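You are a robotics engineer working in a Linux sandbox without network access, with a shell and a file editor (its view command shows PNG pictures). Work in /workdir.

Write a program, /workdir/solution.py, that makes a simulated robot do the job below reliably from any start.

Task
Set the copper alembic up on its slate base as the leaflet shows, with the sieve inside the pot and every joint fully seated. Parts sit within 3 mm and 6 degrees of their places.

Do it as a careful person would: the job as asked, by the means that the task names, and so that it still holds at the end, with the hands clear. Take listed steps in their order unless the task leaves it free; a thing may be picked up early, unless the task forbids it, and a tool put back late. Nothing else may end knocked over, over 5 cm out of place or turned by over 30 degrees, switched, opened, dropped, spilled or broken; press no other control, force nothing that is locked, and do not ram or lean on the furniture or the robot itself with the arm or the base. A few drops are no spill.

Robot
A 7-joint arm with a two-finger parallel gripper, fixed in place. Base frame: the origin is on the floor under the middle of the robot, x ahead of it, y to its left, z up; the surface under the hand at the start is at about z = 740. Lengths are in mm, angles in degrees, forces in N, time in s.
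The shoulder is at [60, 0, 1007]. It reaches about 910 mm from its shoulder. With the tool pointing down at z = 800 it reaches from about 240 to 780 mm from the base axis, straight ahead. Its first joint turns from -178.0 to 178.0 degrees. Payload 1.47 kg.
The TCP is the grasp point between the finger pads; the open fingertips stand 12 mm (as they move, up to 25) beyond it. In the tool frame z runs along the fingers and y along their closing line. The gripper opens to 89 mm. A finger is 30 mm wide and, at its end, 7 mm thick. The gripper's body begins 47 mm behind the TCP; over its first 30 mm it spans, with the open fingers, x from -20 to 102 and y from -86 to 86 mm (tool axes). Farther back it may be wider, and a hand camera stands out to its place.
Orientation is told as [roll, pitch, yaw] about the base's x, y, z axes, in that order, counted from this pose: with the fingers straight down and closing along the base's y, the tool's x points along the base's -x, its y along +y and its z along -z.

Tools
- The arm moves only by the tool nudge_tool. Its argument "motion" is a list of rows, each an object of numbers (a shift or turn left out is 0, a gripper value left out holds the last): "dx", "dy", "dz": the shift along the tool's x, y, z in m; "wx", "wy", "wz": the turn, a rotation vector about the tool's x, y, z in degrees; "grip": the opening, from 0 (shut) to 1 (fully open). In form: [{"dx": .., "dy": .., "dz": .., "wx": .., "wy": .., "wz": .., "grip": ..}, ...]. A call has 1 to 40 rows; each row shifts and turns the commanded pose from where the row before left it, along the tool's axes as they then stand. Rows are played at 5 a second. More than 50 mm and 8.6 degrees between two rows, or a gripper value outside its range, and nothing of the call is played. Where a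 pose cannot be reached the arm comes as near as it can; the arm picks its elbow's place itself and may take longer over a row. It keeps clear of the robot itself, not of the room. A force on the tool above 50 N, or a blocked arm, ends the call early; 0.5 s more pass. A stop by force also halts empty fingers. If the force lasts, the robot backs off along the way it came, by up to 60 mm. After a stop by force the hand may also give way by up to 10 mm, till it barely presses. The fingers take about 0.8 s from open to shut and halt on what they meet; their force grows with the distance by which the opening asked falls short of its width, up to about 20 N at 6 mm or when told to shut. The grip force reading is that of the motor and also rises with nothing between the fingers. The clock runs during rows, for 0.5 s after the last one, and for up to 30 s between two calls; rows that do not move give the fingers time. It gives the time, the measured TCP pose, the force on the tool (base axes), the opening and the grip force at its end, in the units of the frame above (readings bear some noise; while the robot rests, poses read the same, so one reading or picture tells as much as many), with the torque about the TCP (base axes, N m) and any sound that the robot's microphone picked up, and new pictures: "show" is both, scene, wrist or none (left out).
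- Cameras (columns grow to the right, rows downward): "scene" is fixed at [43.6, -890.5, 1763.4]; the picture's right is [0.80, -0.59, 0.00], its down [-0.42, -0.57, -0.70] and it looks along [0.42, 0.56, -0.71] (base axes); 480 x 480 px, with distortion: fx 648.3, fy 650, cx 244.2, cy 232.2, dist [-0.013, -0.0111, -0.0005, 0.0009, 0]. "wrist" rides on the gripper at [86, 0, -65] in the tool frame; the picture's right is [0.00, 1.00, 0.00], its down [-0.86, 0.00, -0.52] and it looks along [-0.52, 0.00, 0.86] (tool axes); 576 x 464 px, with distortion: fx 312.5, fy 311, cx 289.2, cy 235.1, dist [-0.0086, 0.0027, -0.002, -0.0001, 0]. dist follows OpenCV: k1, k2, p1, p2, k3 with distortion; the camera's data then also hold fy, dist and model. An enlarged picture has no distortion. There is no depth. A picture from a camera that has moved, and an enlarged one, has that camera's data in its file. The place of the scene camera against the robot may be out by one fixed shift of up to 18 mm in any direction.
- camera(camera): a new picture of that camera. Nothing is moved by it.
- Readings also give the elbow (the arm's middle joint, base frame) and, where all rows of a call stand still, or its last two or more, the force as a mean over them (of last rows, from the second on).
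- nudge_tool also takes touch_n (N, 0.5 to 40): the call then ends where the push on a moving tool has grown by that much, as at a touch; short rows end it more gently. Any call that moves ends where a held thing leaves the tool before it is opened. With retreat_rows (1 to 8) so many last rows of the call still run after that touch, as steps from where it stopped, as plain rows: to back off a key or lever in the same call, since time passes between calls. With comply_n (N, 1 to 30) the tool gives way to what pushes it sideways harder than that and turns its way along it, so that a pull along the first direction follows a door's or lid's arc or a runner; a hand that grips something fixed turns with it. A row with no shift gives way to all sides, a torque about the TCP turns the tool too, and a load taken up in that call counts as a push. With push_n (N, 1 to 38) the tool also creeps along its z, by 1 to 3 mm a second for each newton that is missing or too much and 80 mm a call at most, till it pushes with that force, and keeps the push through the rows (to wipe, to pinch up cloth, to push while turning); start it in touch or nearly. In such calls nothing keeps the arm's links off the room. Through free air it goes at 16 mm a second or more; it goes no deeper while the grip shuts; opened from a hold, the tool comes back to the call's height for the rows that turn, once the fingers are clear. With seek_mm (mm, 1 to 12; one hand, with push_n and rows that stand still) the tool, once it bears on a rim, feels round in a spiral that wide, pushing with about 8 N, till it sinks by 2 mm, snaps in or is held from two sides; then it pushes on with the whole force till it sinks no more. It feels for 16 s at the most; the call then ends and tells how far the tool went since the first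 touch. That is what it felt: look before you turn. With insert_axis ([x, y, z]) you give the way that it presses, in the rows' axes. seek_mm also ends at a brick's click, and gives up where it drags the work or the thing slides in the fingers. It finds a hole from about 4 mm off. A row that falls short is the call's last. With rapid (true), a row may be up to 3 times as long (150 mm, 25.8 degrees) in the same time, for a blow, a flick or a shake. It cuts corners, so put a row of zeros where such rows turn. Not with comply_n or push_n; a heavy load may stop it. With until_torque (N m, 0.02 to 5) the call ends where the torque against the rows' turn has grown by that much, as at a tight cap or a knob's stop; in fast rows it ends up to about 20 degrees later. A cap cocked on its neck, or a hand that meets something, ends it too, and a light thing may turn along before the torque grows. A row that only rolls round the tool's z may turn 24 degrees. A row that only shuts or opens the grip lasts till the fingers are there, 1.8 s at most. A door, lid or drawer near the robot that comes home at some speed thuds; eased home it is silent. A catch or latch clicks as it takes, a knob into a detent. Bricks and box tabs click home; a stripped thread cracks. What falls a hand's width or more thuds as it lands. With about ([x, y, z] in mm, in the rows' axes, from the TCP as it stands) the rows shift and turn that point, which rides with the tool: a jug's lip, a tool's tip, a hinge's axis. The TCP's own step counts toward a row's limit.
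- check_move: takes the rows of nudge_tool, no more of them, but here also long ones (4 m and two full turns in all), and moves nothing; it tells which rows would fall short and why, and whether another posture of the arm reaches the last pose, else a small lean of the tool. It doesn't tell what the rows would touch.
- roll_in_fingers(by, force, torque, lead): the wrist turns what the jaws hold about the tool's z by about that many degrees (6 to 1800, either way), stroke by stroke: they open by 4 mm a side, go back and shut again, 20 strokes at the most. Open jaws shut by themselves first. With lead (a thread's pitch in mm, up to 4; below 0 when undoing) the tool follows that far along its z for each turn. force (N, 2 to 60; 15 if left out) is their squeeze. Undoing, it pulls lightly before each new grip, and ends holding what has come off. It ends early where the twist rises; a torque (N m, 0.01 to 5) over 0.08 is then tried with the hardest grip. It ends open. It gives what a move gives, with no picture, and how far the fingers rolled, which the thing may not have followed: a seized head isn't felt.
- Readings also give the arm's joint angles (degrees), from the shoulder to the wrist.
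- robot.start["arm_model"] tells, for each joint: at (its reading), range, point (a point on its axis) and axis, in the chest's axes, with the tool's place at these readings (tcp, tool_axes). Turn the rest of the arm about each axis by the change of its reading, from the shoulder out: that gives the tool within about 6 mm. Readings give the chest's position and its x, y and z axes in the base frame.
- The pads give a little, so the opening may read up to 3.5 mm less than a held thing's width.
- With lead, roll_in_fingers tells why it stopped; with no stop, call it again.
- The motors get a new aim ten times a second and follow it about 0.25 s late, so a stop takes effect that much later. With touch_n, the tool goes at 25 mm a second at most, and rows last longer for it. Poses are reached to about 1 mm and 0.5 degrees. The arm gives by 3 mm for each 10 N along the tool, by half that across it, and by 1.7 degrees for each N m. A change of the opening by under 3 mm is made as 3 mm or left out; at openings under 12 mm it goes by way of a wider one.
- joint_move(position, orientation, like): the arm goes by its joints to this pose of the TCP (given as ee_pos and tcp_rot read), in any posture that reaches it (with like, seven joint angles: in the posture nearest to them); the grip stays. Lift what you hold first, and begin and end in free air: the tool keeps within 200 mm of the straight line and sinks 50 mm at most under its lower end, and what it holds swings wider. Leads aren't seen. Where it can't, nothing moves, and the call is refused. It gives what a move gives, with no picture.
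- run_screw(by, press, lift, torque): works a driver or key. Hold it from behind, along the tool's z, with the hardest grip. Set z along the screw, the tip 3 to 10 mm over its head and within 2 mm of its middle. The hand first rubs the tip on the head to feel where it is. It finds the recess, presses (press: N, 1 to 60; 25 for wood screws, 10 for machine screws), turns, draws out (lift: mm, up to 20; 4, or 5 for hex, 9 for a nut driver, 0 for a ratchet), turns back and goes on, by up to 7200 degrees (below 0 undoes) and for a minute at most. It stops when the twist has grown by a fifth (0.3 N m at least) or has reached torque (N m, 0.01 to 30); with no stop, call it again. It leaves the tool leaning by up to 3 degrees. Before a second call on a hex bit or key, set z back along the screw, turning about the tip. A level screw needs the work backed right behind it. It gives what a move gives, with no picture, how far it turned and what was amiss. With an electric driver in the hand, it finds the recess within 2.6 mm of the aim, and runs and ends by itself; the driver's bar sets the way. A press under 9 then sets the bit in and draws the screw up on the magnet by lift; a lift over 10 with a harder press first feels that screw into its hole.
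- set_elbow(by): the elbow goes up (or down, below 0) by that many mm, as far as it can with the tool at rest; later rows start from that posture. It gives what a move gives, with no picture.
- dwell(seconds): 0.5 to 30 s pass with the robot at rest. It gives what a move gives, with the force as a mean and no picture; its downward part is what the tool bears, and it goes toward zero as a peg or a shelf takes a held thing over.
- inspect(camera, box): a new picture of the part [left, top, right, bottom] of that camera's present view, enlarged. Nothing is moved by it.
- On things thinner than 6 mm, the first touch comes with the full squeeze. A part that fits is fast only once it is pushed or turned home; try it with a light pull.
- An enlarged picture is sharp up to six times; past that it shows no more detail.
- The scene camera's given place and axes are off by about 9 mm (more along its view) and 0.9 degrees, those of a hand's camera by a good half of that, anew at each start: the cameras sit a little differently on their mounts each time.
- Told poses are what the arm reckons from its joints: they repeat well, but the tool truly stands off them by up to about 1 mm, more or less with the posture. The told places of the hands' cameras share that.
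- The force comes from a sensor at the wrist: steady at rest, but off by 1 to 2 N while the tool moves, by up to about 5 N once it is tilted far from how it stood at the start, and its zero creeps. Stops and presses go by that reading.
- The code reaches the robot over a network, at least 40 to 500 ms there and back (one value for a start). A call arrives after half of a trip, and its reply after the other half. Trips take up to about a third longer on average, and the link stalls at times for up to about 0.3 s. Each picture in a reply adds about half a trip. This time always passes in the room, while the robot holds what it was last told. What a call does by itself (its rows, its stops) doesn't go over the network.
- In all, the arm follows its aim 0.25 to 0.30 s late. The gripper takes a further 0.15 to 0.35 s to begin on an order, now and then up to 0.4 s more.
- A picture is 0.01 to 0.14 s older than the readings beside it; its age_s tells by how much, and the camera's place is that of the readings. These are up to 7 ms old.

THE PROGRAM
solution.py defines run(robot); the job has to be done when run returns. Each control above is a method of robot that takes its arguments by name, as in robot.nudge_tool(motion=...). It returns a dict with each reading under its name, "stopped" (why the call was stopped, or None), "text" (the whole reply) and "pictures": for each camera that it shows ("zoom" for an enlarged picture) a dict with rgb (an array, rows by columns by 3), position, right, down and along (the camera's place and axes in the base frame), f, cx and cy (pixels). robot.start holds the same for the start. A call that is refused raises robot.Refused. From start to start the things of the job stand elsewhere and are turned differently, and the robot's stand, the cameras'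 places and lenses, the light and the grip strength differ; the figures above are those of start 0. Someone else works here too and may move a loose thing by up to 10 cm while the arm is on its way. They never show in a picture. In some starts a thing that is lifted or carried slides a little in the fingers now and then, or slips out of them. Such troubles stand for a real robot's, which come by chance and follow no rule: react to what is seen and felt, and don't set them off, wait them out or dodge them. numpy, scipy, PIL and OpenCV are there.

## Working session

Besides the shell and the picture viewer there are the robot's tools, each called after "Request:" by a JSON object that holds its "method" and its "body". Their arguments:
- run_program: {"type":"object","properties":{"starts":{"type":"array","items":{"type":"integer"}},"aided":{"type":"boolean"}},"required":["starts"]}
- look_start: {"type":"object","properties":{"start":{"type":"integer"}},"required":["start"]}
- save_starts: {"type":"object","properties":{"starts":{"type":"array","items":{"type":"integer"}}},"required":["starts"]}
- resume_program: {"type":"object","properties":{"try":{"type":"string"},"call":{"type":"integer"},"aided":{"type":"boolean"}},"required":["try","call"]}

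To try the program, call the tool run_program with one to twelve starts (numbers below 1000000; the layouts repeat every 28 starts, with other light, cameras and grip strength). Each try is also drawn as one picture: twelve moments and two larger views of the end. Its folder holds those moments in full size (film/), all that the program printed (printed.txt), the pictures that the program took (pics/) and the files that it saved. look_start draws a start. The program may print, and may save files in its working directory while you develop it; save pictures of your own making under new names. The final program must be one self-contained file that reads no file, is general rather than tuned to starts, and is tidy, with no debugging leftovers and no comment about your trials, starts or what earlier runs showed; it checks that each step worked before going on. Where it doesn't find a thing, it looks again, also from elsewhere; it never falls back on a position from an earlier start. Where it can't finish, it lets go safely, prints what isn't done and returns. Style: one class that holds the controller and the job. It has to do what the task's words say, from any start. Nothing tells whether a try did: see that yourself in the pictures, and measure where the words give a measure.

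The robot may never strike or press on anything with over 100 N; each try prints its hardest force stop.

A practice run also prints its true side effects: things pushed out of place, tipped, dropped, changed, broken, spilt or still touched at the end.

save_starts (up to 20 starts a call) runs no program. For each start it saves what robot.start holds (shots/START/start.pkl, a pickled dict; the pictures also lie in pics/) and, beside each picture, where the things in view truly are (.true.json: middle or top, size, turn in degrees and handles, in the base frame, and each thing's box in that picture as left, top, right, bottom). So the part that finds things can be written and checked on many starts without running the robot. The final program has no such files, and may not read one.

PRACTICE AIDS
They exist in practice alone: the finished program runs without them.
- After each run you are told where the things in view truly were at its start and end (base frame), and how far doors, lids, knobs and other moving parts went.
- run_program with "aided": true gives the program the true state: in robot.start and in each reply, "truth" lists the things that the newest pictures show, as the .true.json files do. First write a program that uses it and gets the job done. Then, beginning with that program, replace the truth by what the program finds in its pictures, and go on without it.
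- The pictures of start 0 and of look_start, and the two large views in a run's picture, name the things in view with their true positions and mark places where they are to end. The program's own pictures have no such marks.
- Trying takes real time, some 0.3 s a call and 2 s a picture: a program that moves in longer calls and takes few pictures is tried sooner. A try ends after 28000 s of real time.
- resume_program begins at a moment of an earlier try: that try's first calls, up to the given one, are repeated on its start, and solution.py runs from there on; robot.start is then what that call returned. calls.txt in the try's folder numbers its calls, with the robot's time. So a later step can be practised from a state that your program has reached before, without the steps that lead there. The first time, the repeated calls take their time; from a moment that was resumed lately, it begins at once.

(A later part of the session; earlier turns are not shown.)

```bash
cd /workdir && wc -l core.py && sed -n 1,420p core.py
```

```text
1565 core.py
"""Sets the copper alembic up on its slate base, in the order of the leaflet.

Every part is found by laying its known outline over pictures of the hand camera, whose mount is
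first measured on the slate. Lengths are in mm, angles in degrees, poses are 4 x 4 matrices.
"""
import collections
import functools
import itertools
from types import SimpleNamespace as Record

import cv2
import numpy as np
from numpy.linalg import inv, norm
from scipy import ndimage
from scipy.spatial import ConvexHull, cKDTree
from scipy.spatial.transform import Rotation

UP = np.array([0.0, 0.0, 1.0])
TOOL_DOWN = np.diag([-1.0, 1.0, -1.0, 1.0])
FULL_OPENING = 88.9
TABLE_HEIGHT = 740.0
GAPE = 14.0  # how much wider than a part the fingers open
LIFT = 45.0  # how far a part is lifted straight up
HOVER = 18.0  # how far over its bearer a part is held before it is lowered by touch
PLAY = 0.9  # how far a part may sit off the middle of its bearer
TIGHT = 12.0  # with less room than this round the hand, a part is first moved elsewhere
SEEN = 0.3  # with this share of its edges in an enlarged picture, a thing is there
CELL = 3.0  # the grid on which things are searched for
TRIES = 8  # how often a part is tried
PITCHES = (0, 12, -12, 24, -24, 36, -36, 48, -48, 60, -60, 75, -75, 90, -90, 102, -102, 115, -115)


# ---------------------------------------------------------------- geometry

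def frame(place=(0, 0, 0), turn=(0, 0, 0)):
    """The pose with this origin and rotation vector."""
    pose = np.eye(4)
    pose[:3, :3] = Rotation.from_rotvec(np.array(turn, float), degrees=True).as_matrix()
    pose[:3, 3] = place
    return pose


def spin(angle):
    return frame(turn=(0, 0, angle))


def tilt(pitch, roll=0):
    return frame(turn=(roll, pitch, 0))


def raised(pose, height):
    return frame(UP * height) @ pose


def mapped(pose, points):
    return np.asarray(points, float) @ pose[:3, :3].T + pose[:3, 3]


def turn_of(pose):
    return Rotation.from_matrix(pose[..., :3, :3]).as_rotvec(degrees=True)


def bearing(vector):
    return np.degrees(np.arctan2(vector[..., 1], vector[..., 0]))


def lean(pose):
    return np.degrees(np.arccos(np.clip(pose[2, 2], -1, 1)))


def unit(vectors):
    return vectors / np.maximum(norm(vectors, axis=-1, keepdims=True), 1e-9)


def circle(radius, height, count=10, x=0.0):
    angle = np.arange(count) * 2 * np.pi / count
    return np.c_[x + radius * np.cos(angle), radius * np.sin(angle), np.full(count, height)]


def lattice(box, step):
    """Points that fill the box (x0, x1, y0, y1, z0, z1) at about this spacing."""
    axes = [np.linspace(a, b, int(np.ceil((b - a) / step)) + 1) for a, b in zip(box[::2], box[1::2])]
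    return np.stack(np.meshgrid(*axes), -1).reshape(-1, 3)


def box_distance(points, box):
    beyond = np.maximum(np.array(box[::2]) - points, points - np.array(box[1::2]))
    return norm(np.maximum(beyond, 0), axis=-1) + np.minimum(beyond.max(-1), 0)


# ---------------------------------------------------------------- shapes

def lathe(section, x=0.0):
    """A round body from its closed (radius, height) section: up the outside, down the inside."""
    corner = np.array(section, float)
    side = np.roll(corner, -1, 0) - corner
    normal = unit(np.c_[side[:, 1], -side[:, 0]])
    walls = [np.r_[a + d * (k + 0.5) / n, m]
             for a, d, m in zip(corner, side, normal) if abs(m[0]) > 0.3 and a[0] > 0
             for n in [round(norm(d) / 2)] for k in range(n)]
    solid = np.zeros((520, 200), np.uint8)
    cv2.fillPoly(solid, [np.round((corner + [0, 5]) * 64).astype(np.int32)], 1, shift=4)
    return Record(origin=np.array([x, 0, 0]), corner=corner, normal=normal,
                  walls=np.reshape(walls, (-1, 4)), solid=cv2.erode(solid, np.ones((5, 5), np.uint8)))


def rectangle(x0, x1, y0, y1, z):
    corners = [(x0, y0, z), (x1, y0, z), (x1, y1, z), (x0, y1, z)]
    return list(zip(corners, corners[1:] + corners[:1]))


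def shape(lathes=(), tube=None, lines=(), boxes=(), colours=(), **facts):
    """A thing's model: round bodies, a bent tube, straight edges, blocks and coloured spots."""
    skin = [lattice(box, 8) for box in boxes]
    for body in lathes:
        rings = np.r_[body.corner, body.walls[::3, :2]]
        skin += [circle(r, z, max(3, int(r)), body.origin[0]) for r, z in rings]
    if tube:
        skin += [tube[0][::2] + tube[1] * offset for offset in np.r_[np.eye(3), -np.eye(3)]]
    skin = np.vstack(skin)
    skin = skin[np.unique(np.round(skin / 5), axis=0, return_index=True)[1]]
    bounds = np.c_[skin.min(0), skin.max(0)].ravel()
    return Record(lathes=lathes, tube=tube, lines=np.array(lines, float), colours=colours, skin=skin,
                  bounds=bounds, middle=(bounds[::2] + bounds[1::2]) / 2, height=bounds[5], **facts)


def lathe_outline(body, eye):
    """Points and tangents of the creases and silhouettes that face the eye."""
    points, tangents = [], []
    for (r, z), after, before in zip(body.corner, body.normal, np.roll(body.normal, 1, 0)):
        if r > 0:
            ring = circle(r, z, int(np.clip(4 * r, 24, 96)))
            out = ring[:, :2] / r
            reach = out @ eye[:2] - r
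            front = [n[0] * reach + n[1] * (eye[2] - z) > 0 for n in (before, after)]
            keep = (front[0] != front[1]) | (front[0] & (before @ after < 0.8))
            points.append(ring[keep])
            tangents.append(np.c_[-out[:, 1], out[:, 0], 0 * reach][keep])
    r, z, nr, nz = body.walls.T
    cosine = (nr * r + nz * (z - eye[2])) / (nr * max(norm(eye[:2]), 1e-6))
    keep = np.abs(cosine) < 0.95
    for side in (1, -1):
        angle = np.arctan2(eye[1], eye[0]) + side * np.arccos(cosine[keep])
        out = np.c_[np.cos(angle), np.sin(angle)]
        points.append(np.c_[r[keep, None] * out, z[keep]])
        tangents.append(np.c_[-nz[keep, None] * out, nr[keep]])
    return np.vstack(points), np.vstack(tangents)


def hidden(model, points, eye):
    """Which of the points the model hides from the eye."""
    ray = unit(eye - points)
    found = np.zeros(len(points), bool)
    for body in model.lathes:
        path = (points - body.origin)[:, None] + ray[:, None] * np.arange(0.5, 120, 0.9)[:, None]
        column = np.minimum(np.hypot(path[..., 0], path[..., 1]) * 4 + 0.5, 199).astype(int)
        row = np.clip((path[..., 2] + 5) * 4 + 0.5, 0, 519).astype(int)
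        found |= body.solid[row, column].any(1)
    if model.tube:
        offset = model.tube[0] - points[:, None]
        ahead = np.einsum("ijk,ik->ij", offset, ray)
        found |= ((ahead > -1) & ((offset ** 2).sum(2) - ahead ** 2 < (0.85 * model.tube[1]) ** 2)).any(1)
    return found


def outline(model, eye):
    """Points and tangents of all the edges of a model that the eye sees, in the model's frame."""
    pieces = []
    for body in model.lathes:
        points, tangents = lathe_outline(body, eye - body.origin)
        pieces.append((points + body.origin, tangents))
    if model.tube:
        line, radius = model.tube
        along = unit(np.gradient(line, axis=0))
        across = unit(np.cross(along, eye - line))
        pieces += [(line + side * radius * across, along) for side in (1, -1)]
    for a, b in model.lines:
        share = np.linspace(0.05, 0.95, int(norm(b - a) / 4))[:, None]
        pieces.append((a + share * (b - a), unit(b - a) + 0 * share))
    points, tangents = (np.vstack(column) for column in zip(*pieces))
    keep = ~hidden(model, points, eye)
    return points[keep], tangents[keep]


def coil_line():
    turns = np.arange(0.2, 4.5, 0.022)
    angle = 2 * np.pi * turns + np.radians(160)
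    return np.c_[20.2 * np.cos(angle), 20.2 * np.sin(angle), 38 + 10.5 * turns]


def neck_line():
    share = np.linspace(0.08, 1, 100)[:, None]
    weights = np.array([1, 3, 3, 1]) * share ** np.arange(4) * (1 - share) ** np.arange(4)[::-1]
    return weights @ [(-65, 0, 58.6), (-39.1, 0, 106), (65, 0, 55.9), (65, 0, 16)]


def ring(inner, outer, x):
    return lathe([(inner, 14), (outer, 14), (outer, 20), (inner, 20)], x)


HEAT, COOL = -65.0, 65.0
LEAFLET_SLOPE = frame(turn=(61.5, 0, 0))

# The slate's frame: x from the HEAT ring to the COOL ring, y away from the labels, z = 0 on the table.
FIXTURES = {
    "slate": shape(
        [ring(17.7, 25.8, HEAT), ring(15.7, 23.8, COOL)], lines=rectangle(-120, 120, -55, 55, 13.8),
        boxes=[(-120, 120, -55, 55, 14, 14)],
        colours=[("red", lattice((-80, -50, -48, -40, 14, 14), 15)),
                 ("blue", lattice((50, 80, -48, -40, 14, 14), 15)),
                 ("brass", np.r_[circle(22, 22, 6, HEAT), circle(20, 22, 6, COOL)])]),
    "rest": shape(
        [lathe([(2.8, 24), (4, 24), (4, 30), (2.8, 30)], -40), lathe([(4.2, 24), (6, 24), (6, 30), (4.2, 30)], 35)],
        lines=rectangle(-85, 85, -25, 85, 30), boxes=[(-85, 85, -25, 85, 30, 30), (-85, -45, 40, 80, 30, 72)],
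        colours=[("wood", lattice((-80, 80, -20, 80, 30, 30), 27)), ("copper", neck_line()[::12] + (0, 60, 21))]),
    "jar": shape(
        [lathe([(0, 0), (21, 0), (21, 30), (22.5, 30), (22.5, 40), (0, 40)])],
        colours=[("pale", circle(15, 40)), ("other", circle(17, 9)), ("edge", circle(22, 40, 16))]),
    "leaflet": shape(
        lines=mapped(LEAFLET_SLOPE, rectangle(-210, 210, 4, 300, 0) + rectangle(57, 195, 20, 84, 0)),
        boxes=[(-210, 210, y, y, 1.85 * y, 1.85 * y) for y in range(0, 144, 4)],
        colours=[("dark", mapped(LEAFLET_SLOPE, lattice((63, 189, 79, 79, 0, 0), 21))),
                 ("dark", mapped(LEAFLET_SLOPE, lattice((112, 140, 27, 41, 0, 0), 14))),
                 ("copper", mapped(LEAFLET_SLOPE, np.r_[circle(17, 0, 8, 88), circle(9, 0, 4, 163)] + (0, 52, 0))),
                 ("copper", mapped(LEAFLET_SLOPE, [(-42, 50, 0), (-42, 72, 0), (-9, 53, 0)]))]),
}

# grips: how far down the fingers reach and the part's width there, the first being the one to fit it by;
# on: what bears it; seat: its origin in the slate's frame once it is home; depth: how far it is lowered into
# or over what is there already; joint: how much too high it stands if it rests on the rim of its bearer;
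# tipped: leans from which it sinks toward upright when let go; fallen: its coloured spots when it lies.
PARTS = {
    "burner": shape(
        [lathe([(0, 0), (16, 0), (17, 1), (17, 19.5), (14, 23.5), (8, 25), (8, 30.6), (3, 32), (3, 34),
                (1.7, 34), (1.7, 37), (0, 37)])],
        colours=[("blue", circle(12, 15)), ("brass", circle(5, 31.5, 6)), ("edge", circle(16, 20))],
        grips=[(10.5, 34)], on=["slate"], seat=(HEAT, 0, 14), depth=8, joint=6, tipped=[30]),
    "receiver": shape(
        [lathe([(0, 0), (14, 0), (15, 1), (15, 24), (10.4, 31.5), (10.4, 38), (11, 38.5), (11, 40), (9.1, 40),
                (9.1, 31.5), (13.5, 23.5), (13.5, 2), (0, 2)])],
        colours=[("amber", circle(8, 12)), ("edge", circle(10, 39))],
        grips=[(11, 30)], on=["slate"], seat=(COOL, 0, 14), depth=8, joint=6, tipped=[24]),
    "stove": shape(
        [lathe([(26.5, 0), (29.5, 0), (29.5, 10), (26.5, 10)]),
         lathe([(22.2, 44), (29.5, 44), (29.5, 52), (23.9, 52), (22.2, 50.3)])],
        colours=[("dark", circle(25.5, 51, 16)), ("edge", np.r_[circle(29.5, 51, 16), circle(21, 51)])],
        grips=[(32, 59)], on=["slate"], seat=(HEAT, 0, 14), depth=37, joint=6),
    "stand": shape(
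        [lathe([(24.5, 0), (27.5, 0), (27.5, 10), (24.5, 10)]),
         lathe([(20.2, 58), (27.5, 58), (27.5, 66), (21.9, 66), (20.2, 64.3)])],
        colours=[("brass", circle(24, 65, 16)), ("edge", np.r_[circle(27.5, 65, 16), circle(20, 65)])],
        grips=[(46, 55)], on=["slate"], seat=(COOL, 0, 14), depth=40, joint=6),
    "pot": shape(
        [lathe([(0, 0), (21.5, 0), (21.5, 6), (27, 7), (33.3, 11.5), (38.8, 18.5), (41, 26), (40.7, 31), (39.4, 36.5),
                (36.4, 42), (31.3, 47.7), (24.2, 52.5), (24.2, 68), (22.7, 68), (21.2, 66.5), (21.2, 50), (0, 50)])],
        colours=[("copper", np.r_[circle(36, 38), circle(28, 49)]), ("edge", np.r_[circle(40.5, 29), circle(23, 68)])],
        grips=[(54, 48.5)], on=["stove"], seat=(HEAT, 0, 59.3), depth=6, joint=6),
    "bucket": shape(
        [lathe([(4.2, 0), (19, 0), (19, 6), (29.3, 6), (29.4, 72), (27, 72), (27, 9), (7.3, 9),
                (4.2, 6)])],
        colours=[("copper", np.r_[circle(25, 68), circle(22, 30)]), ("edge", circle(28.5, 72, 16))],
        grips=[(44, 59)], on=["stand"], seat=(COOL, 0, 73.3), depth=6, joint=6),
    "sieve": shape(
        [lathe([(0, 0), (20.5, 0), (20.5, 2), (2.5, 2), (2.5, 20), (7, 20), (7, 31), (6, 32), (0, 32)])],
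        colours=[("dotted", circle(14, 2)), ("edge", np.r_[circle(20, 2), circle(7, 32, 6)])],
        fallen=[("pale", circle(12, 0)), ("edge", circle(20, 1, 16)), ("edge", circle(7, 26, 4))],
        grips=[(21, 14)], on=["pot"], seat=(HEAT, 0, 112), depth=18, joint=10, tipped=[42]),
    "coil": shape(
        [lathe([(0, 0), (2.5, 0), (3.9, 2), (3.9, 26), (11, 26), (11, 29.5), (0, 29.5)]),
         lathe([(0, 95), (5, 95), (9, 98), (9, 112), (7.4, 112), (5.8, 110.4), (5.8, 101), (0, 101)])],
        tube=(coil_line(), 2.8),
        colours=[("copper", lattice((-12, 12, -12, 12, 45, 80), 24)),
                 ("brass", lattice((-3, 3, -3, 3, 101, 109), 8)), ("brass", lattice((0, 0, 0, 0, 6, 28), 7))],
        grips=[(98, 18), (47, 46), (-6, 7.8)], on=["bucket"], seat=(COOL, 0, 57), depth=89, joint=20),
    "column": shape(
        [lathe([(18, 0), (20.5, 0), (20.5, 10), (24.2, 10), (24.2, 46), (22.7, 46), (21.2, 44.5),
                (21.2, 12), (18, 12)])],
        colours=[("copper", circle(21, 40, 16)), ("edge", circle(23.5, 46, 16))],
        grips=[(20, 48.5)], on=["pot"], seat=(HEAT, 0, 117.3), depth=25, joint=10),
    "dome": shape(
        [lathe([(0, 0), (20.5, 0), (20.5, 10), (24, 10), (27.3, 14), (29.3, 19), (29.6, 23), (28.3, 27.8), (24.8, 32.7),
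                (18.7, 37.2), (12.2, 41.2), (9.1, 45), (9.1, 58), (7.2, 58), (5.7, 56.3), (5.7, 30), (0, 30)])],
        colours=[("copper", np.r_[circle(25, 29), circle(15, 39)]), ("edge", np.r_[circle(29, 23), circle(7, 58, 6)])],
        grips=[(45.5, 18.2)], on=["column"], seat=(HEAT, 0, 153.3), depth=10, joint=10, tipped=[21]),
    "neck": shape(
        [lathe([(0, 42), (5, 42), (5, 52), (8.5, 52), (8.5, 58), (7, 58), (7, 85), (4.7, 85), (3.2, 83.5),
                (3.2, 60), (0, 60)], HEAT),
         lathe([(0, 0), (5, 0), (5, 10), (8.5, 10), (8.5, 16), (0, 16)], COOL)],
        tube=(neck_line(), 5.0),
        colours=[("copper", neck_line()[::8]), ("copper", lattice((HEAT, HEAT, 0, 0, 64, 82), 9)),
                 ("brass", np.array([(HEAT, 0, 46), (HEAT, 0, 55), (COOL, 0, 4), (COOL, 0, 13)]))],
        grips=[(60, 10)], on=["dome", "coil"], seat=(0, 0, 158.6), depth=9, joint=10),
    "thermometer": shape(
        [lathe([(0, 0), (1.5, 0), (2.5, 2), (2.5, 19), (6, 19), (6, 23), (17, 23), (17, 33), (16, 34),
                (15, 34), (14.9, 34.06), (14.8, 34), (0, 34)])],
        colours=[("white", circle(11, 34)), ("edge", circle(15.5, 34)), ("pale", circle(13, 9))],
        fallen=[("pale", circle(11, 28)), ("edge", np.r_[circle(17, 23), circle(17, 34)]),
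                ("edge", lattice((0, 0, 0, 0, 2, 20), 4)), ("smooth", circle(13, 5))],
        grips=[(23.5, 34), (-13, 5)], on=["neck"], seat=(HEAT, 0, 225.3), depth=19, joint=10, tipped=[103]),
}
STEPS = [("burner", "receiver"), ("stove", "stand"), ("pot", "bucket"), ("sieve", "coil"), ("column",), ("dome",),
         ("neck",), ("thermometer",)]
MODELS = {**FIXTURES, **PARTS}
IN_REST = {"neck": frame((0, 60, 20.4)), "thermometer": frame((-40, 0, 13)), "coil": frame((35, 0, 4))}
LARGE = ("slate", "rest", "leaflet")
ANGULAR = (*LARGE, "neck")
WORK_AREA = (-570, 420, -240, 360)


def set_on_table(name, turn):
    """The pose of a part that is turned so and touches the table at the origin."""
    pose = turn @ frame(-PARTS[name].middle)
    return raised(pose, -skin_of(name, pose)[:, 2].min())


def attitudes(name):
    """The ways in which a thing can stand or lie on the table, as poses over the origin."""
    model = MODELS[name]
    if name in FIXTURES:
        return [frame(-model.middle * (1, 1, 0))]
    if name == "coil":
        return [set_on_table(name, tilt(90))]
    section = np.vstack([body.corner for body in model.lathes])
    hull, slants = ConvexHull(np.r_[section, section * (-1, 1)]), [0]
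    for ends, (out, up, _) in zip(hull.points[hull.simplices], hull.equations):
        if out >= 0 and up > -0.7 and norm(ends[1] - ends[0]) > (9 if name == "thermometer" else 15):
            slants.append(np.degrees(np.arccos(-up)))
    return [set_on_table(name, tilt(slant)) for slant in slants]


def headings(name, pose):
    """The turns about the vertical that make a thing look different."""
    if name not in ANGULAR and abs(pose[2, 2]) > 0.99:
        return [0]
    return range(0, 360, 10 if name in PARTS else 3)


def middle_of(name, pose):
    return mapped(pose, MODELS[name].middle)


def skin_of(name, pose):
    return mapped(pose, MODELS[name].skin)


def likelihood(name, pose):
    """A part is more likely to stand than to lie."""
    return 1.0 if lean(pose) < 20 or name == "coil" else 0.85


def alike(name, first, second):
    """Whether two poses of a thing are near enough for a fit to lead from one to the other."""
    change, middle = inv(first) @ second, MODELS[name].middle
    turn = norm(turn_of(change)) if name in ANGULAR else lean(change)
    return turn < 35 and norm(mapped(change, middle) - middle) < 15


def fingertip(opening):
    """How far the fingertips stand beyond the TCP: they swing on links."""
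    return np.sqrt(55 ** 2 - (opening / 2 - 9) ** 2) - 30


def hold(height, width, yaw, pitch):
    """A grip, with the tool's pose in the part's frame. A positive pitch leans the camera upward."""
    side = 1 if pitch >= 0 else -1
    corner = frame((side * np.interp(abs(pitch), (0, 45, 90), (15, 0, -9)), 0, height), (0, pitch, 0))
    return Record(tool=spin(yaw) @ corner @ TOOL_DOWN @ frame((15 * side, 0, -fingertip(width))), width=width)


def foot_hold(part, yaw, pitch):
    """A grip on the foot of a part that stands on its head."""
    foot = part.skin[part.skin[:, 2] < part.height / 2]
    grip = hold(part.height / 2, 2 * norm(foot[:, :2], axis=1).max(), yaw, pitch)
    grip.tool = frame(UP * part.height, (0, 180, 0)) @ grip.tool
    return grip


@functools.cache
def tube_holds(slant):
    """Tool poses round the straighter part of the neck's tube that slant by so much and keep off the rest."""
    line, skin, tools = neck_line(), PARTS["neck"].skin, []
    for point, along in zip(line[30:71:8], np.gradient(line, axis=0)[30:71:8]):
        others = skin[norm(skin - point, axis=1) > 14]
        for way, yaw in itertools.product((along, -along), range(0, 360, 15)):
            grip = hold(abs(slant) / 3 - 15, 10, yaw, np.copysign(90 + abs(slant), slant))
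            tool = frame(point, (0, np.degrees(np.arctan2(way[0], way[2])), 0)) @ grip.tool
            local = mapped(inv(tool), others)
            if min(box_distance(local, box).min() for box in hand_boxes(10 + GAPE)) > 2.5:
                tools.append(tool)
    return tools


def mouth(bearer, name):
    """Where a part goes into its bearer, in the bearer's frame."""
    if bearer == "rest":
        return IN_REST[name][:3, 3] * (1, 1, 0) + 30 * UP
    return np.array([PARTS[name].seat[0] * (bearer in ("slate", "neck")), 0, MODELS[bearer].height])


def bearers(name):
    """Everything that a part stands on once it is home."""
    return [below for first in getattr(MODELS[name], "on", ()) for below in (first, *bearers(first))]


def hand_boxes(opening):
    """The hand in the tool frame: the two fingers first, then knuckles, body and camera."""
    opening = min(opening, FULL_OPENING)
    tip, half = fingertip(opening), opening / 2
    links = [(half, half + 8, tip - 14, tip), (half, half + 15, tip - 42, tip - 14),
             (half - 2, half + 28, tip - 62, tip - 42), (half - 2, max(half + 42, 62), -82, tip - 60)]
    fingers = [(-15, 15, *sorted((side * a, side * b)), c, d) for a, b, c, d in links for side in (1, -1)]
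    return fingers + [(-24, 24, -56, 56, -80, -47), (-38, 38, -56, 56, -150, -80), (68, 104, -18, 18, -90, -47),
                      (30, 80, -8, 8, -130, -75), (-64, -30, -20, 20, -125, -75)]


@functools.cache
def fingertips(width):
    """The corners of the fingers' ends, shut on that width and opened from it."""
    return np.vstack([lattice(box, 1e3) for box in hand_boxes(width + GAPE)[:2] + hand_boxes(width)[:2]])
```

```bash
cd /workdir && sed -n 420,800p core.py
```

```text
# ---------------------------------------------------------------- pictures

def camera_frame(picture):
    pose = frame(picture["position"])
    axes = np.array([picture["right"], picture["down"], picture["along"]]).T
    pose[:3, :3] = Rotation.from_matrix(axes).as_matrix()
    return pose


def lens_of(picture):
    return Record(focal=picture["f"], centre=np.array([picture["cx"], picture["cy"]]),
                  size=np.array(picture["rgb"].shape[1::-1]))


def pixels(view, local):
    return view.centre + view.focal * local[..., :2] / np.maximum(local[..., 2:], 1.0)


def read_at(image, where):
    """The image's values at these pixels, zero outside."""
    column, row = np.round(np.moveaxis(where, -1, 0)).astype(int)
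    inside = (column >= 0) & (row >= 0) & (column < image.shape[1]) & (row < image.shape[0])
    return image[row * inside, column * inside] * inside


def colour_steps(view, where, normals, offsets, directions):
    """How much the colour changes in the directions, at these offsets along each normal."""
    def sample(shift):
        spots = where[:, None] + normals[:, None] * offsets[:, None] + shift * directions[:, None]
        return cv2.remap(view.image, spots.astype(np.float32), None, cv2.INTER_LINEAR,
                         borderMode=cv2.BORDER_REPLICATE)
    return norm(sample(0.75) - sample(-0.75), axis=2)


def commonest_colour(views):
    return np.median(np.vstack([view.image[view.clear > 0][::20] for view in views]), axis=0)


def edge_match(view, where, normals, tolerance):
    """For each spot, how well a sharp edge runs just through it and just across its normal (0 to 1)."""
    offsets = np.linspace(-3, 3, 19) * tolerance
    across = colour_steps(view, where, normals, offsets, normals)
    along = colour_steps(view, where, normals, offsets[6:13], normals[:, ::-1] * (1, -1))
    near = across[:, 6:13]
    aligned = (near ** 2 / (near ** 2 + 12 * along ** 2 + 0.06 ** 2)).max(1)
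    return aligned * (near.max(1) / (across.max(1) + 1e-6)) ** 5


def ramp(value, low, high):
    return np.clip((value - low) / (high - low), 0, 1)


def colour_maps(view, table_colour):
    """How much (0 to 255) each pixel looks like each material, judged against the colour of the table."""
    tint = view.image - table_colour
    light, warm, yellow = tint.mean(2), tint[..., 0] - tint[..., 1], tint[..., 1] - tint[..., 2]
    grey = ramp(np.hypot(warm, yellow), 0.25, 0.12)
    table = grey * ramp(light, -0.5, -0.35) * ramp(light, 0.28, 0.18)
    specks = cv2.morphologyEx(light, cv2.MORPH_BLACKHAT, np.ones((7, 7), np.uint8))
    edge = ramp(norm(cv2.morphologyEx(view.image, cv2.MORPH_GRADIENT, np.ones((3, 3), np.uint8)), axis=2), 0.08, 0.3)
    maps = {"copper": ramp(warm, 0.12, 0.28) * ramp(warm - 0.6 * yellow, -0.05, 0.08),
            "brass": ramp(yellow, 0.15, 0.35) * ramp(0.6 * yellow - warm, -0.05, 0.08),
            "wood": ramp(yellow, 0.1, 0.2) * ramp(warm, 0.04, 0.12), "amber": ramp(yellow - warm, 0.03, 0.15),
            "red": ramp(warm - yellow, 0.15, 0.35), "blue": ramp(-yellow, 0.06, 0.2),
            "dark": grey * ramp(light, -0.25, -0.5), "white": grey * ramp(light, 0.1, 0.3),
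            "pale": grey * ramp(light, -0.6, -0.35), "table": table, "other": 1 - table,
            "dotted": grey * ramp(cv2.blur(specks, (7, 7)), 0.01, 0.05),
            "edge": edge, "smooth": 1 - edge, "anything": 1}
    return {material: np.uint8(255 * shown * view.clear) for material, shown in maps.items()}


# ---------------------------------------------------------------- the job

class AlembicBuilder:
    """Moves the arm, finds the parts and puts the still together."""

    def __init__(self, robot):
        self.robot = robot
        self.held = self.held_width = self.in_hand = self.seen_in_hand = None
        start = robot.start
        self.note(start)
        self.aim = self.tool
        arm, chest = start["arm_model"], frame(start["chest position"])
        chest[:3, :3] = np.array(start["chest axes"]).T
        self.pivots = mapped(chest, arm["point"])
        self.axles = unit(np.array(arm["axis"]) @ chest[:3, :3].T)
        self.zero_angles, self.zero_tool = np.array(arm["at"]), self.tool
        self.limits = np.array(arm["range"]) + [12, -12]
        self.limits[3] = 28, 165
        self.lens = lens_of(start["pictures"]["wrist"])
        self.mount = inv(self.tool) @ camera_frame(start["pictures"]["wrist"])
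        self.skew = np.eye(4)
        self.table = TABLE_HEIGHT
        self.table_colour = None
        self.places, self.last_seen = {}, {}
        self.surveys = 0
        self.clutter = np.zeros((1, 3))
        self.done = []
        self.unrest = 0.0
        self.random = np.random.default_rng(0)

    # ------------------------------------------------------------ arm model

    def forward(self, angles):
        """Tool poses, joint points and joint axes for rows of joint angles."""
        link = np.tile(np.eye(4), (len(angles), 1, 1))
        points, axes = [], []
        for pivot, axle, change in zip(self.pivots, self.axles, (angles - self.zero_angles).T):
            points.append(link[:, :3, :3] @ pivot + link[:, :3, 3])
            axes.append(link[:, :3, :3] @ axle)
            joint = np.tile(np.eye(4), (len(angles), 1, 1))
            joint[:, :3, :3] = Rotation.from_rotvec(np.outer(change, axle), degrees=True).as_matrix()
            joint[:, :3, 3] = pivot - joint[:, :3, :3] @ pivot
            link = link @ joint
        return link @ self.zero_tool, np.stack(points, 1), np.stack(axes, 1)

    def postures(self, goals, near=None):
        """Joint angles for tool poses, elbow up or near the given ones, and which poses they reach."""
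        goals = np.array(goals)
        if near is None:
            angles = np.tile([0.0, 20, 0, 100, 0, 50, 0], (len(goals), 1))
            angles[:, 0] = bearing(goals[:, :3, 3] - 150 * goals[:, :3, 2] - self.pivots[0])
            angles[:, 6] = (angles[:, 0] - bearing(goals[:, :3, 1]) + 90) % 360 - 180
        else:
            angles = np.broadcast_to(near, (len(goals), 7))
        low, high = self.limits.T
        for step in range(32):
            angles = np.clip(angles, low, high)
            tool, points, axes = self.forward(angles)
            miss = np.c_[(goals - tool)[:, :3, 3] / 5, turn_of(goals @ inv(tool))]
            jacobian = np.concatenate([np.radians(np.cross(axes, tool[:, None, :3, 3] - points)) / 5, axes], 2)
            pull = -0.4 * angles * [0, 0, 1, 0, 0.3, 0, 0] * (near is None and step < 22)
            free = np.ones_like(angles)
            for _ in range(2):
                part = jacobian * free[..., None]
                rest = miss - np.einsum("nj,njk->nk", pull, part)
                push = np.linalg.solve(part.transpose(0, 2, 1) @ part + 1e-3 * np.eye(6), rest[..., None])
                change = pull * free + (part @ push)[..., 0]
                free = free * ~(((angles <= low) & (change < 0)) | ((angles >= high) & (change > 0)))
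            angles = angles + change / np.maximum(1, np.abs(change).max(1, keepdims=True) / 25)
        apart = norm(points[:, 5, :2] - self.pivots[0, :2], axis=1)
        aside = np.abs(angles[:, 1] * np.sin(np.radians(angles[:, 2])))
        elbow_up = (points[:, 3, 2] > self.pivots[0, 2] + 40) & (aside < 47)
        return angles, (norm(miss, axis=1) < 0.15) & (apart > 190) & elbow_up

    def obstacles(self, but=(), below=(), spot=UP):
        """Points on all things but the named ones; the bearers `below` don't count close to the spot."""
        clouds = {name: skin_of(name, pose) for name, pose in self.places.items() if name not in but}
        return np.vstack([cloud[norm(cloud - spot, axis=1) > 60] if name in below else cloud
                          for name, cloud in clouds.items()] + [self.clutter])

    def clearances(self, angles, opening, cloud, laden=False):
        """For each posture, the room round the hand, the arm and, if laden, the part in the hand."""
        boxes = hand_boxes(opening)
        corners = np.vstack([lattice(box, 1e3) for box in boxes[2:]])
        gains = np.r_[2.5, 2.5, 1.5, 1.5, np.ones(len(boxes) - 4)]
        room, tree = [], laden and cKDTree(cloud)
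        for tool, point, axis in zip(*self.forward(angles)):
            local = mapped(inv(tool), cloud)
            local = local[norm(local, axis=1) < 260]
            gaps = [box_distance(local, box).min(initial=200) * gain for box, gain in zip(boxes, gains)]
            gaps.append(2 * (mapped(tool, corners)[:, 2].min() - self.table))
            if laden:
                load = mapped(tool @ self.in_hand, PARTS[self.held].skin)
                gaps += [tree.query(load, distance_upper_bound=80)[0].min(), load[:, 2].min() - self.table]
            flange, wrist = mapped(tool, [(0, 0, -150), (0, 0, -250)])
            bulge = point[5] - 70 * axis[5]
            for a, b, radius in ((flange, wrist, 42), (wrist, point[5], 45), (point[5] + 20 * axis[5], bulge, 45),
                                 (bulge, (point[5] + point[3]) / 2 - 40 * axis[5], 48), (point[5], point[3], 55)):
                share = np.clip((cloud - a) @ (b - a) / ((b - a) @ (b - a)), 0, 1)
                gaps.append(min(norm(cloud - a - share[:, None] * (b - a), axis=1).min(), min(a[2], b[2]) - self.table) - radius)
            room.append(min(gaps))
        return np.array(room)

    def choose(self, options, opening, cloud, laden=False, wanted=30):
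        """The best of the options (cost, tool poses, tag) by its cost, reach and room, or None.

        After failed tries the costs are shaken, so that the same way isn't chosen again and again.
        """
        if not options:
            return None
        cost = np.array([option[0] for option in options]) + self.unrest * self.random.random(len(options))
        stages, able = [], True
        for poses in zip(*(option[1] for option in options)):
            angles, reached = self.postures(poses, stages[-1] if stages else None)
            stages.append(angles)
            able = able & reached
        stages = np.stack(stages, 1)
        cost += (np.abs(stages[:, 0] - self.angles) @ [0, 0, 0, 0, 0, 0, 0.02]
                 + (np.abs(stages) @ [0, 0, 0.1, 0, 0.04, 0, 0]).max(1)
                 + (np.maximum(np.abs(stages[..., 6]) - 135, 0) * 0.2
                    + np.maximum(45 - stages[..., 3], 0) * 0.6
                    + np.maximum(15 - np.abs(stages[..., 5]), 0) * 0.4).max(1))
        best = None
        for index in np.argsort(cost):
            if able[index] and (best is None or cost[index] < best.cost):
                room = self.clearances(stages[index], opening, cloud, laden).min()
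                total = cost[index] + 0.08 * max(wanted - room, 0) ** 2
                if room > 2 and (best is None or total < best.cost):
                    best = Record(cost=total, poses=options[index][1], tag=options[index][2],
                                  angles=stages[index], room=room)
        return best

    # ------------------------------------------------------------ moving

    def note(self, reply):
        self.tool = frame(reply["ee_pos"]) @ frame(
            turn=Rotation.from_euler("xyz", reply["tcp_rot"], degrees=True).as_rotvec(degrees=True)) @ TOOL_DOWN
        self.angles, self.force = np.array(reply["joint angles"]), np.array(reply["force"])
        self.opening, self.stopped = reply["grip_width"], reply["stopped"]
        if self.held and self.opening < 2.5:
            self.last_seen[self.held], self.held = self.tool[:3, 3], None

    def play(self, poses, lag=5.0, **options):
        """Takes the tool through the poses, a row each. False if that ended early."""
        for first in range(0, len(poses), 40):
            rows = []
            for pose in poses[first:first + 40]:
                step = inv(self.aim) @ pose
                rows.append(dict(zip(("dx", "dy", "dz", "wx", "wy", "wz"),
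                                     np.r_[step[:3, 3] / 1000, turn_of(step)].tolist())))
                self.aim = pose
            self.note(self.robot.nudge_tool(motion=rows, **options))
            miss = inv(self.aim) @ self.tool
            if self.stopped or norm(miss[:3, 3]) > lag or norm(turn_of(miss)) > 0.4 * lag:
                self.aim = self.tool
                self.feel_load()
                return False
        return True

    def feel_load(self):
        """Gives fingers that are closing further the time to show whether they still hold their part."""
        if self.held and (self.opening < self.held_width - 3.5 or "left the tool" in (self.stopped or "")):
            stopped = self.stopped
            self.note(self.robot.dwell(seconds=1.5))
            self.stopped = stopped

    def slide(self, goal, pace=15.0, **options):
        """A straight move at that many mm a row."""
        step = inv(self.aim) @ goal
        count = int(max(norm(step[:3, 3]) / pace, norm(turn_of(step)) / 4) + 1)
        shares = np.arange(1, count + 1) / count
        if "touch_n" not in options:
            shares = np.r_[shares[0] / 3, shares[:-1], 1 - 0.3 / count, 1, 1]
        return self.play([self.aim @ frame(step[:3, 3] * s, turn_of(step) * s) for s in shares], **options)

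    def settle(self, goal):
        """Corrects the aim until the tool reads the goal."""
        for _ in range(3):
            miss = inv(self.tool) @ goal
            if norm(miss[:3, 3]) < 0.7 and norm(turn_of(miss)) < 0.4:
                return
            self.play([self.aim @ frame(0.7 * miss[:3, 3], 0.7 * turn_of(miss))] * 2)
            self.aim = goal

    def grip(self, opening):
        self.note(self.robot.nudge_tool(motion=[{"grip": float(np.clip(opening / FULL_OPENING, 0, 1))}]))
        self.note(self.robot.dwell(seconds=0.5))

    def route(self, target):
        """Postures from here to the target: straight if there is room, else over the things."""
        cloud, laden = self.obstacles(), self.held is not None
        ends = np.array([self.angles, target])
        needed = min(30, 0.8 * self.clearances(ends, self.opening, cloud, laden).min())
        best = (-np.inf, ends)
        for rise in (0, 50, 100, 150, 200, 260, 320):
            corners = [ends[0]]
            tools = self.forward(ends)[0]
            level = tools[:, 2, 3].min() + rise
            for tool, angles in zip(tools, ends):
                if tool[2, 3] < level - 1:
                    inward = unit((self.pivots[0] - tool[:3, 3]) * [1, 1, 0])
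                    lifted = [frame(inward * pull + UP * (level - tool[2, 3])) @ tool for pull in (0, 30, 60, 100, 150, -50)]
                    found, reached = self.postures(lifted, angles)
                    corners += list(found[reached][:1])
            corners = np.array(corners + [ends[1]])
            path = np.vstack([np.linspace(a, b, int(np.abs(b - a)[:6].max() / 2.5 + abs(b - a)[6] / 15) + 2)
                              for a, b in zip(corners, corners[1:])])
            room = self.clearances(path, self.opening, cloud, laden).min()
            if room > best[0]:
                best = room, corners
            if room >= needed:
                break
        return best

    def travel(self, goal, target):
        """Brings the tool to the goal and the arm into the target posture, clear of everything."""
        room, corners = self.route(target)
        if room < 1:
            return False
        for a, b in zip(corners, corners[1:]):
            probe = self.forward(np.linspace(a, b, 21))[0]
            steps = inv(probe[:-1]) @ probe[1:]
            count = int(max(norm(steps[:, :3, 3], axis=1).max() / 1.4, norm(turn_of(steps), axis=1).max() / 0.26)) + 3
            shares = np.r_[0, np.cumsum(np.minimum(np.minimum(np.arange(count), np.arange(count)[::-1]) + 1, 3))]
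            shares = shares[1:] / shares[-1]
            poses = self.forward(a + shares[:, None] * (b - a))[0]
            if not self.play(poses, lag=12) and (self.stopped or not self.swing(poses[-1], b)):
                return False
        if np.abs(self.angles - target).max() > 15 and not self.swing(goal, target):
            if self.stopped or self.clearances([self.angles], self.opening, self.obstacles())[0] < min(room, 10):
                return False
        return self.slide(goal)

    def swing(self, goal, target):
        """Goes to the goal by the joints."""
        orientation = Rotation.from_matrix((goal @ TOOL_DOWN)[:3, :3]).as_euler("xyz", degrees=True)
        try:
            self.note(self.robot.joint_move(position=goal[:3, 3].tolist(), orientation=orientation.tolist(),
                                            like=target.tolist()))
        except self.robot.Refused:
            return False
        self.aim = self.tool if self.stopped else goal
        return not self.stopped

    # ------------------------------------------------------------ seeing

    def view_from(self, tool, lens):
        """What a camera with this lens would have in sight: where the fingers and their load hide things."""
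        view = Record(told=tool @ self.mount, focal=lens.focal, centre=lens.centre,
                      clear=np.pad(np.ones(lens.size[::-1] - 8, np.float32), 4),
                      load=self.held and (self.held, tool @ self.in_hand))
        for box in hand_boxes(self.opening)[:6]:
            corners = pixels(view, mapped(inv(self.mount @ self.skew), lattice(box, 1e3)))
            cv2.fillConvexPoly(view.clear, cv2.convexHull(corners.astype(np.int32)), 0)
        return view

    def snap(self, points=None, margin=8.0):
        """A picture by the hand camera, enlarged round the points if some are given."""
        low, high = np.zeros(2), self.lens.size
        if points is not None:
            local = mapped(inv(self.tool @ self.mount @ self.skew), points)
            spots = pixels(self.lens, local)
            half = np.ptp(spots, axis=0) / 2 + margin * self.lens.focal / local[:, 2].mean()
            half = self.lens.size / 2 * np.clip((2 * half / self.lens.size).max(), 0.2, 1)
            middle = np.clip((spots.min(0) + spots.max(0)) / 2, half, self.lens.size - half)
            low, high = middle - half, middle + half
        box = [int(round(value)) for value in (*low, *high)]
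        picture = self.robot.inspect(camera="wrist", box=box)["pictures"]["zoom"]
        view = self.view_from(self.tool, lens_of(picture))
        view.told = camera_frame(picture)
        view.image = cv2.GaussianBlur(np.log(picture["rgb"].astype(np.float32) + 25), (0, 0), 1.0)
        return view

    def go_to_best(self, options, wanted=30):
        """Takes the tool to the best of the (cost, pose) options."""
        plan = self.choose([(cost, [pose], None) for cost, pose in options], self.opening, self.obstacles(),
                           self.held is not None, wanted)
        return plan is not None and self.travel(plan.poses[0], plan.angles[0])

    def aimed(self, point, distance, turn):
        """The tool pose, turned so from pointing down, that has the point in front of the camera."""
        sight = mapped(self.mount @ self.skew, (0, -0.1 * distance, distance))
        return frame(point) @ turn @ TOOL_DOWN @ frame(-sight)

    def look_down(self, point, distance):
        """A whole picture of the point from as nearly straight above as the arm allows."""
        options = [(0.5 * abs(pitch - 26) + 0.2 * more, self.aimed(point, distance + more, spin(yaw) @ tilt(pitch)))
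                   for yaw, pitch, more in itertools.product(range(0, 360, 20), (-15, 0, 13, 26, 40, 55), (0, 90))]
        return [self.snap()] if self.go_to_best(options, wanted=45) else []

    def look_from_sides(self, points):
        """Two pictures enlarged round the points, from opposite sides."""
        middle, views = (points.min(0) + points.max(0)) / 2, []
        for side in (90, 270):
            options = [(0.3 * abs(more) + 0.4 * pitch + 0.1 * distance,
                        self.aimed(middle, distance, spin(bearing(middle) + side + more) @ tilt(pitch)))
                       for more, pitch, distance in itertools.product(range(-75, 76, 25), (-5, 10, 26), (260, 360))]
            if self.go_to_best(options, wanted=45):
                views.append(self.snap(points, 12))
        return views

    def look_closely(self, name, spot, tool):
        """Takes the tool, turned as given, to where the camera looks down on a spot of a thing unhindered."""
        back = unit(-(tool @ self.mount)[:3, 2] * (1, 1, 0))
        camera = (tool @ self.mount @ self.skew)[:3, 3]
        sights = []
        for behind, aside, above in itertools.product((-10, 25, 60, 120), (0, -30, 30, -65, 65), (130, 170, 220)):
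            shift = behind * back + aside * np.cross(UP, back) + above * UP
```

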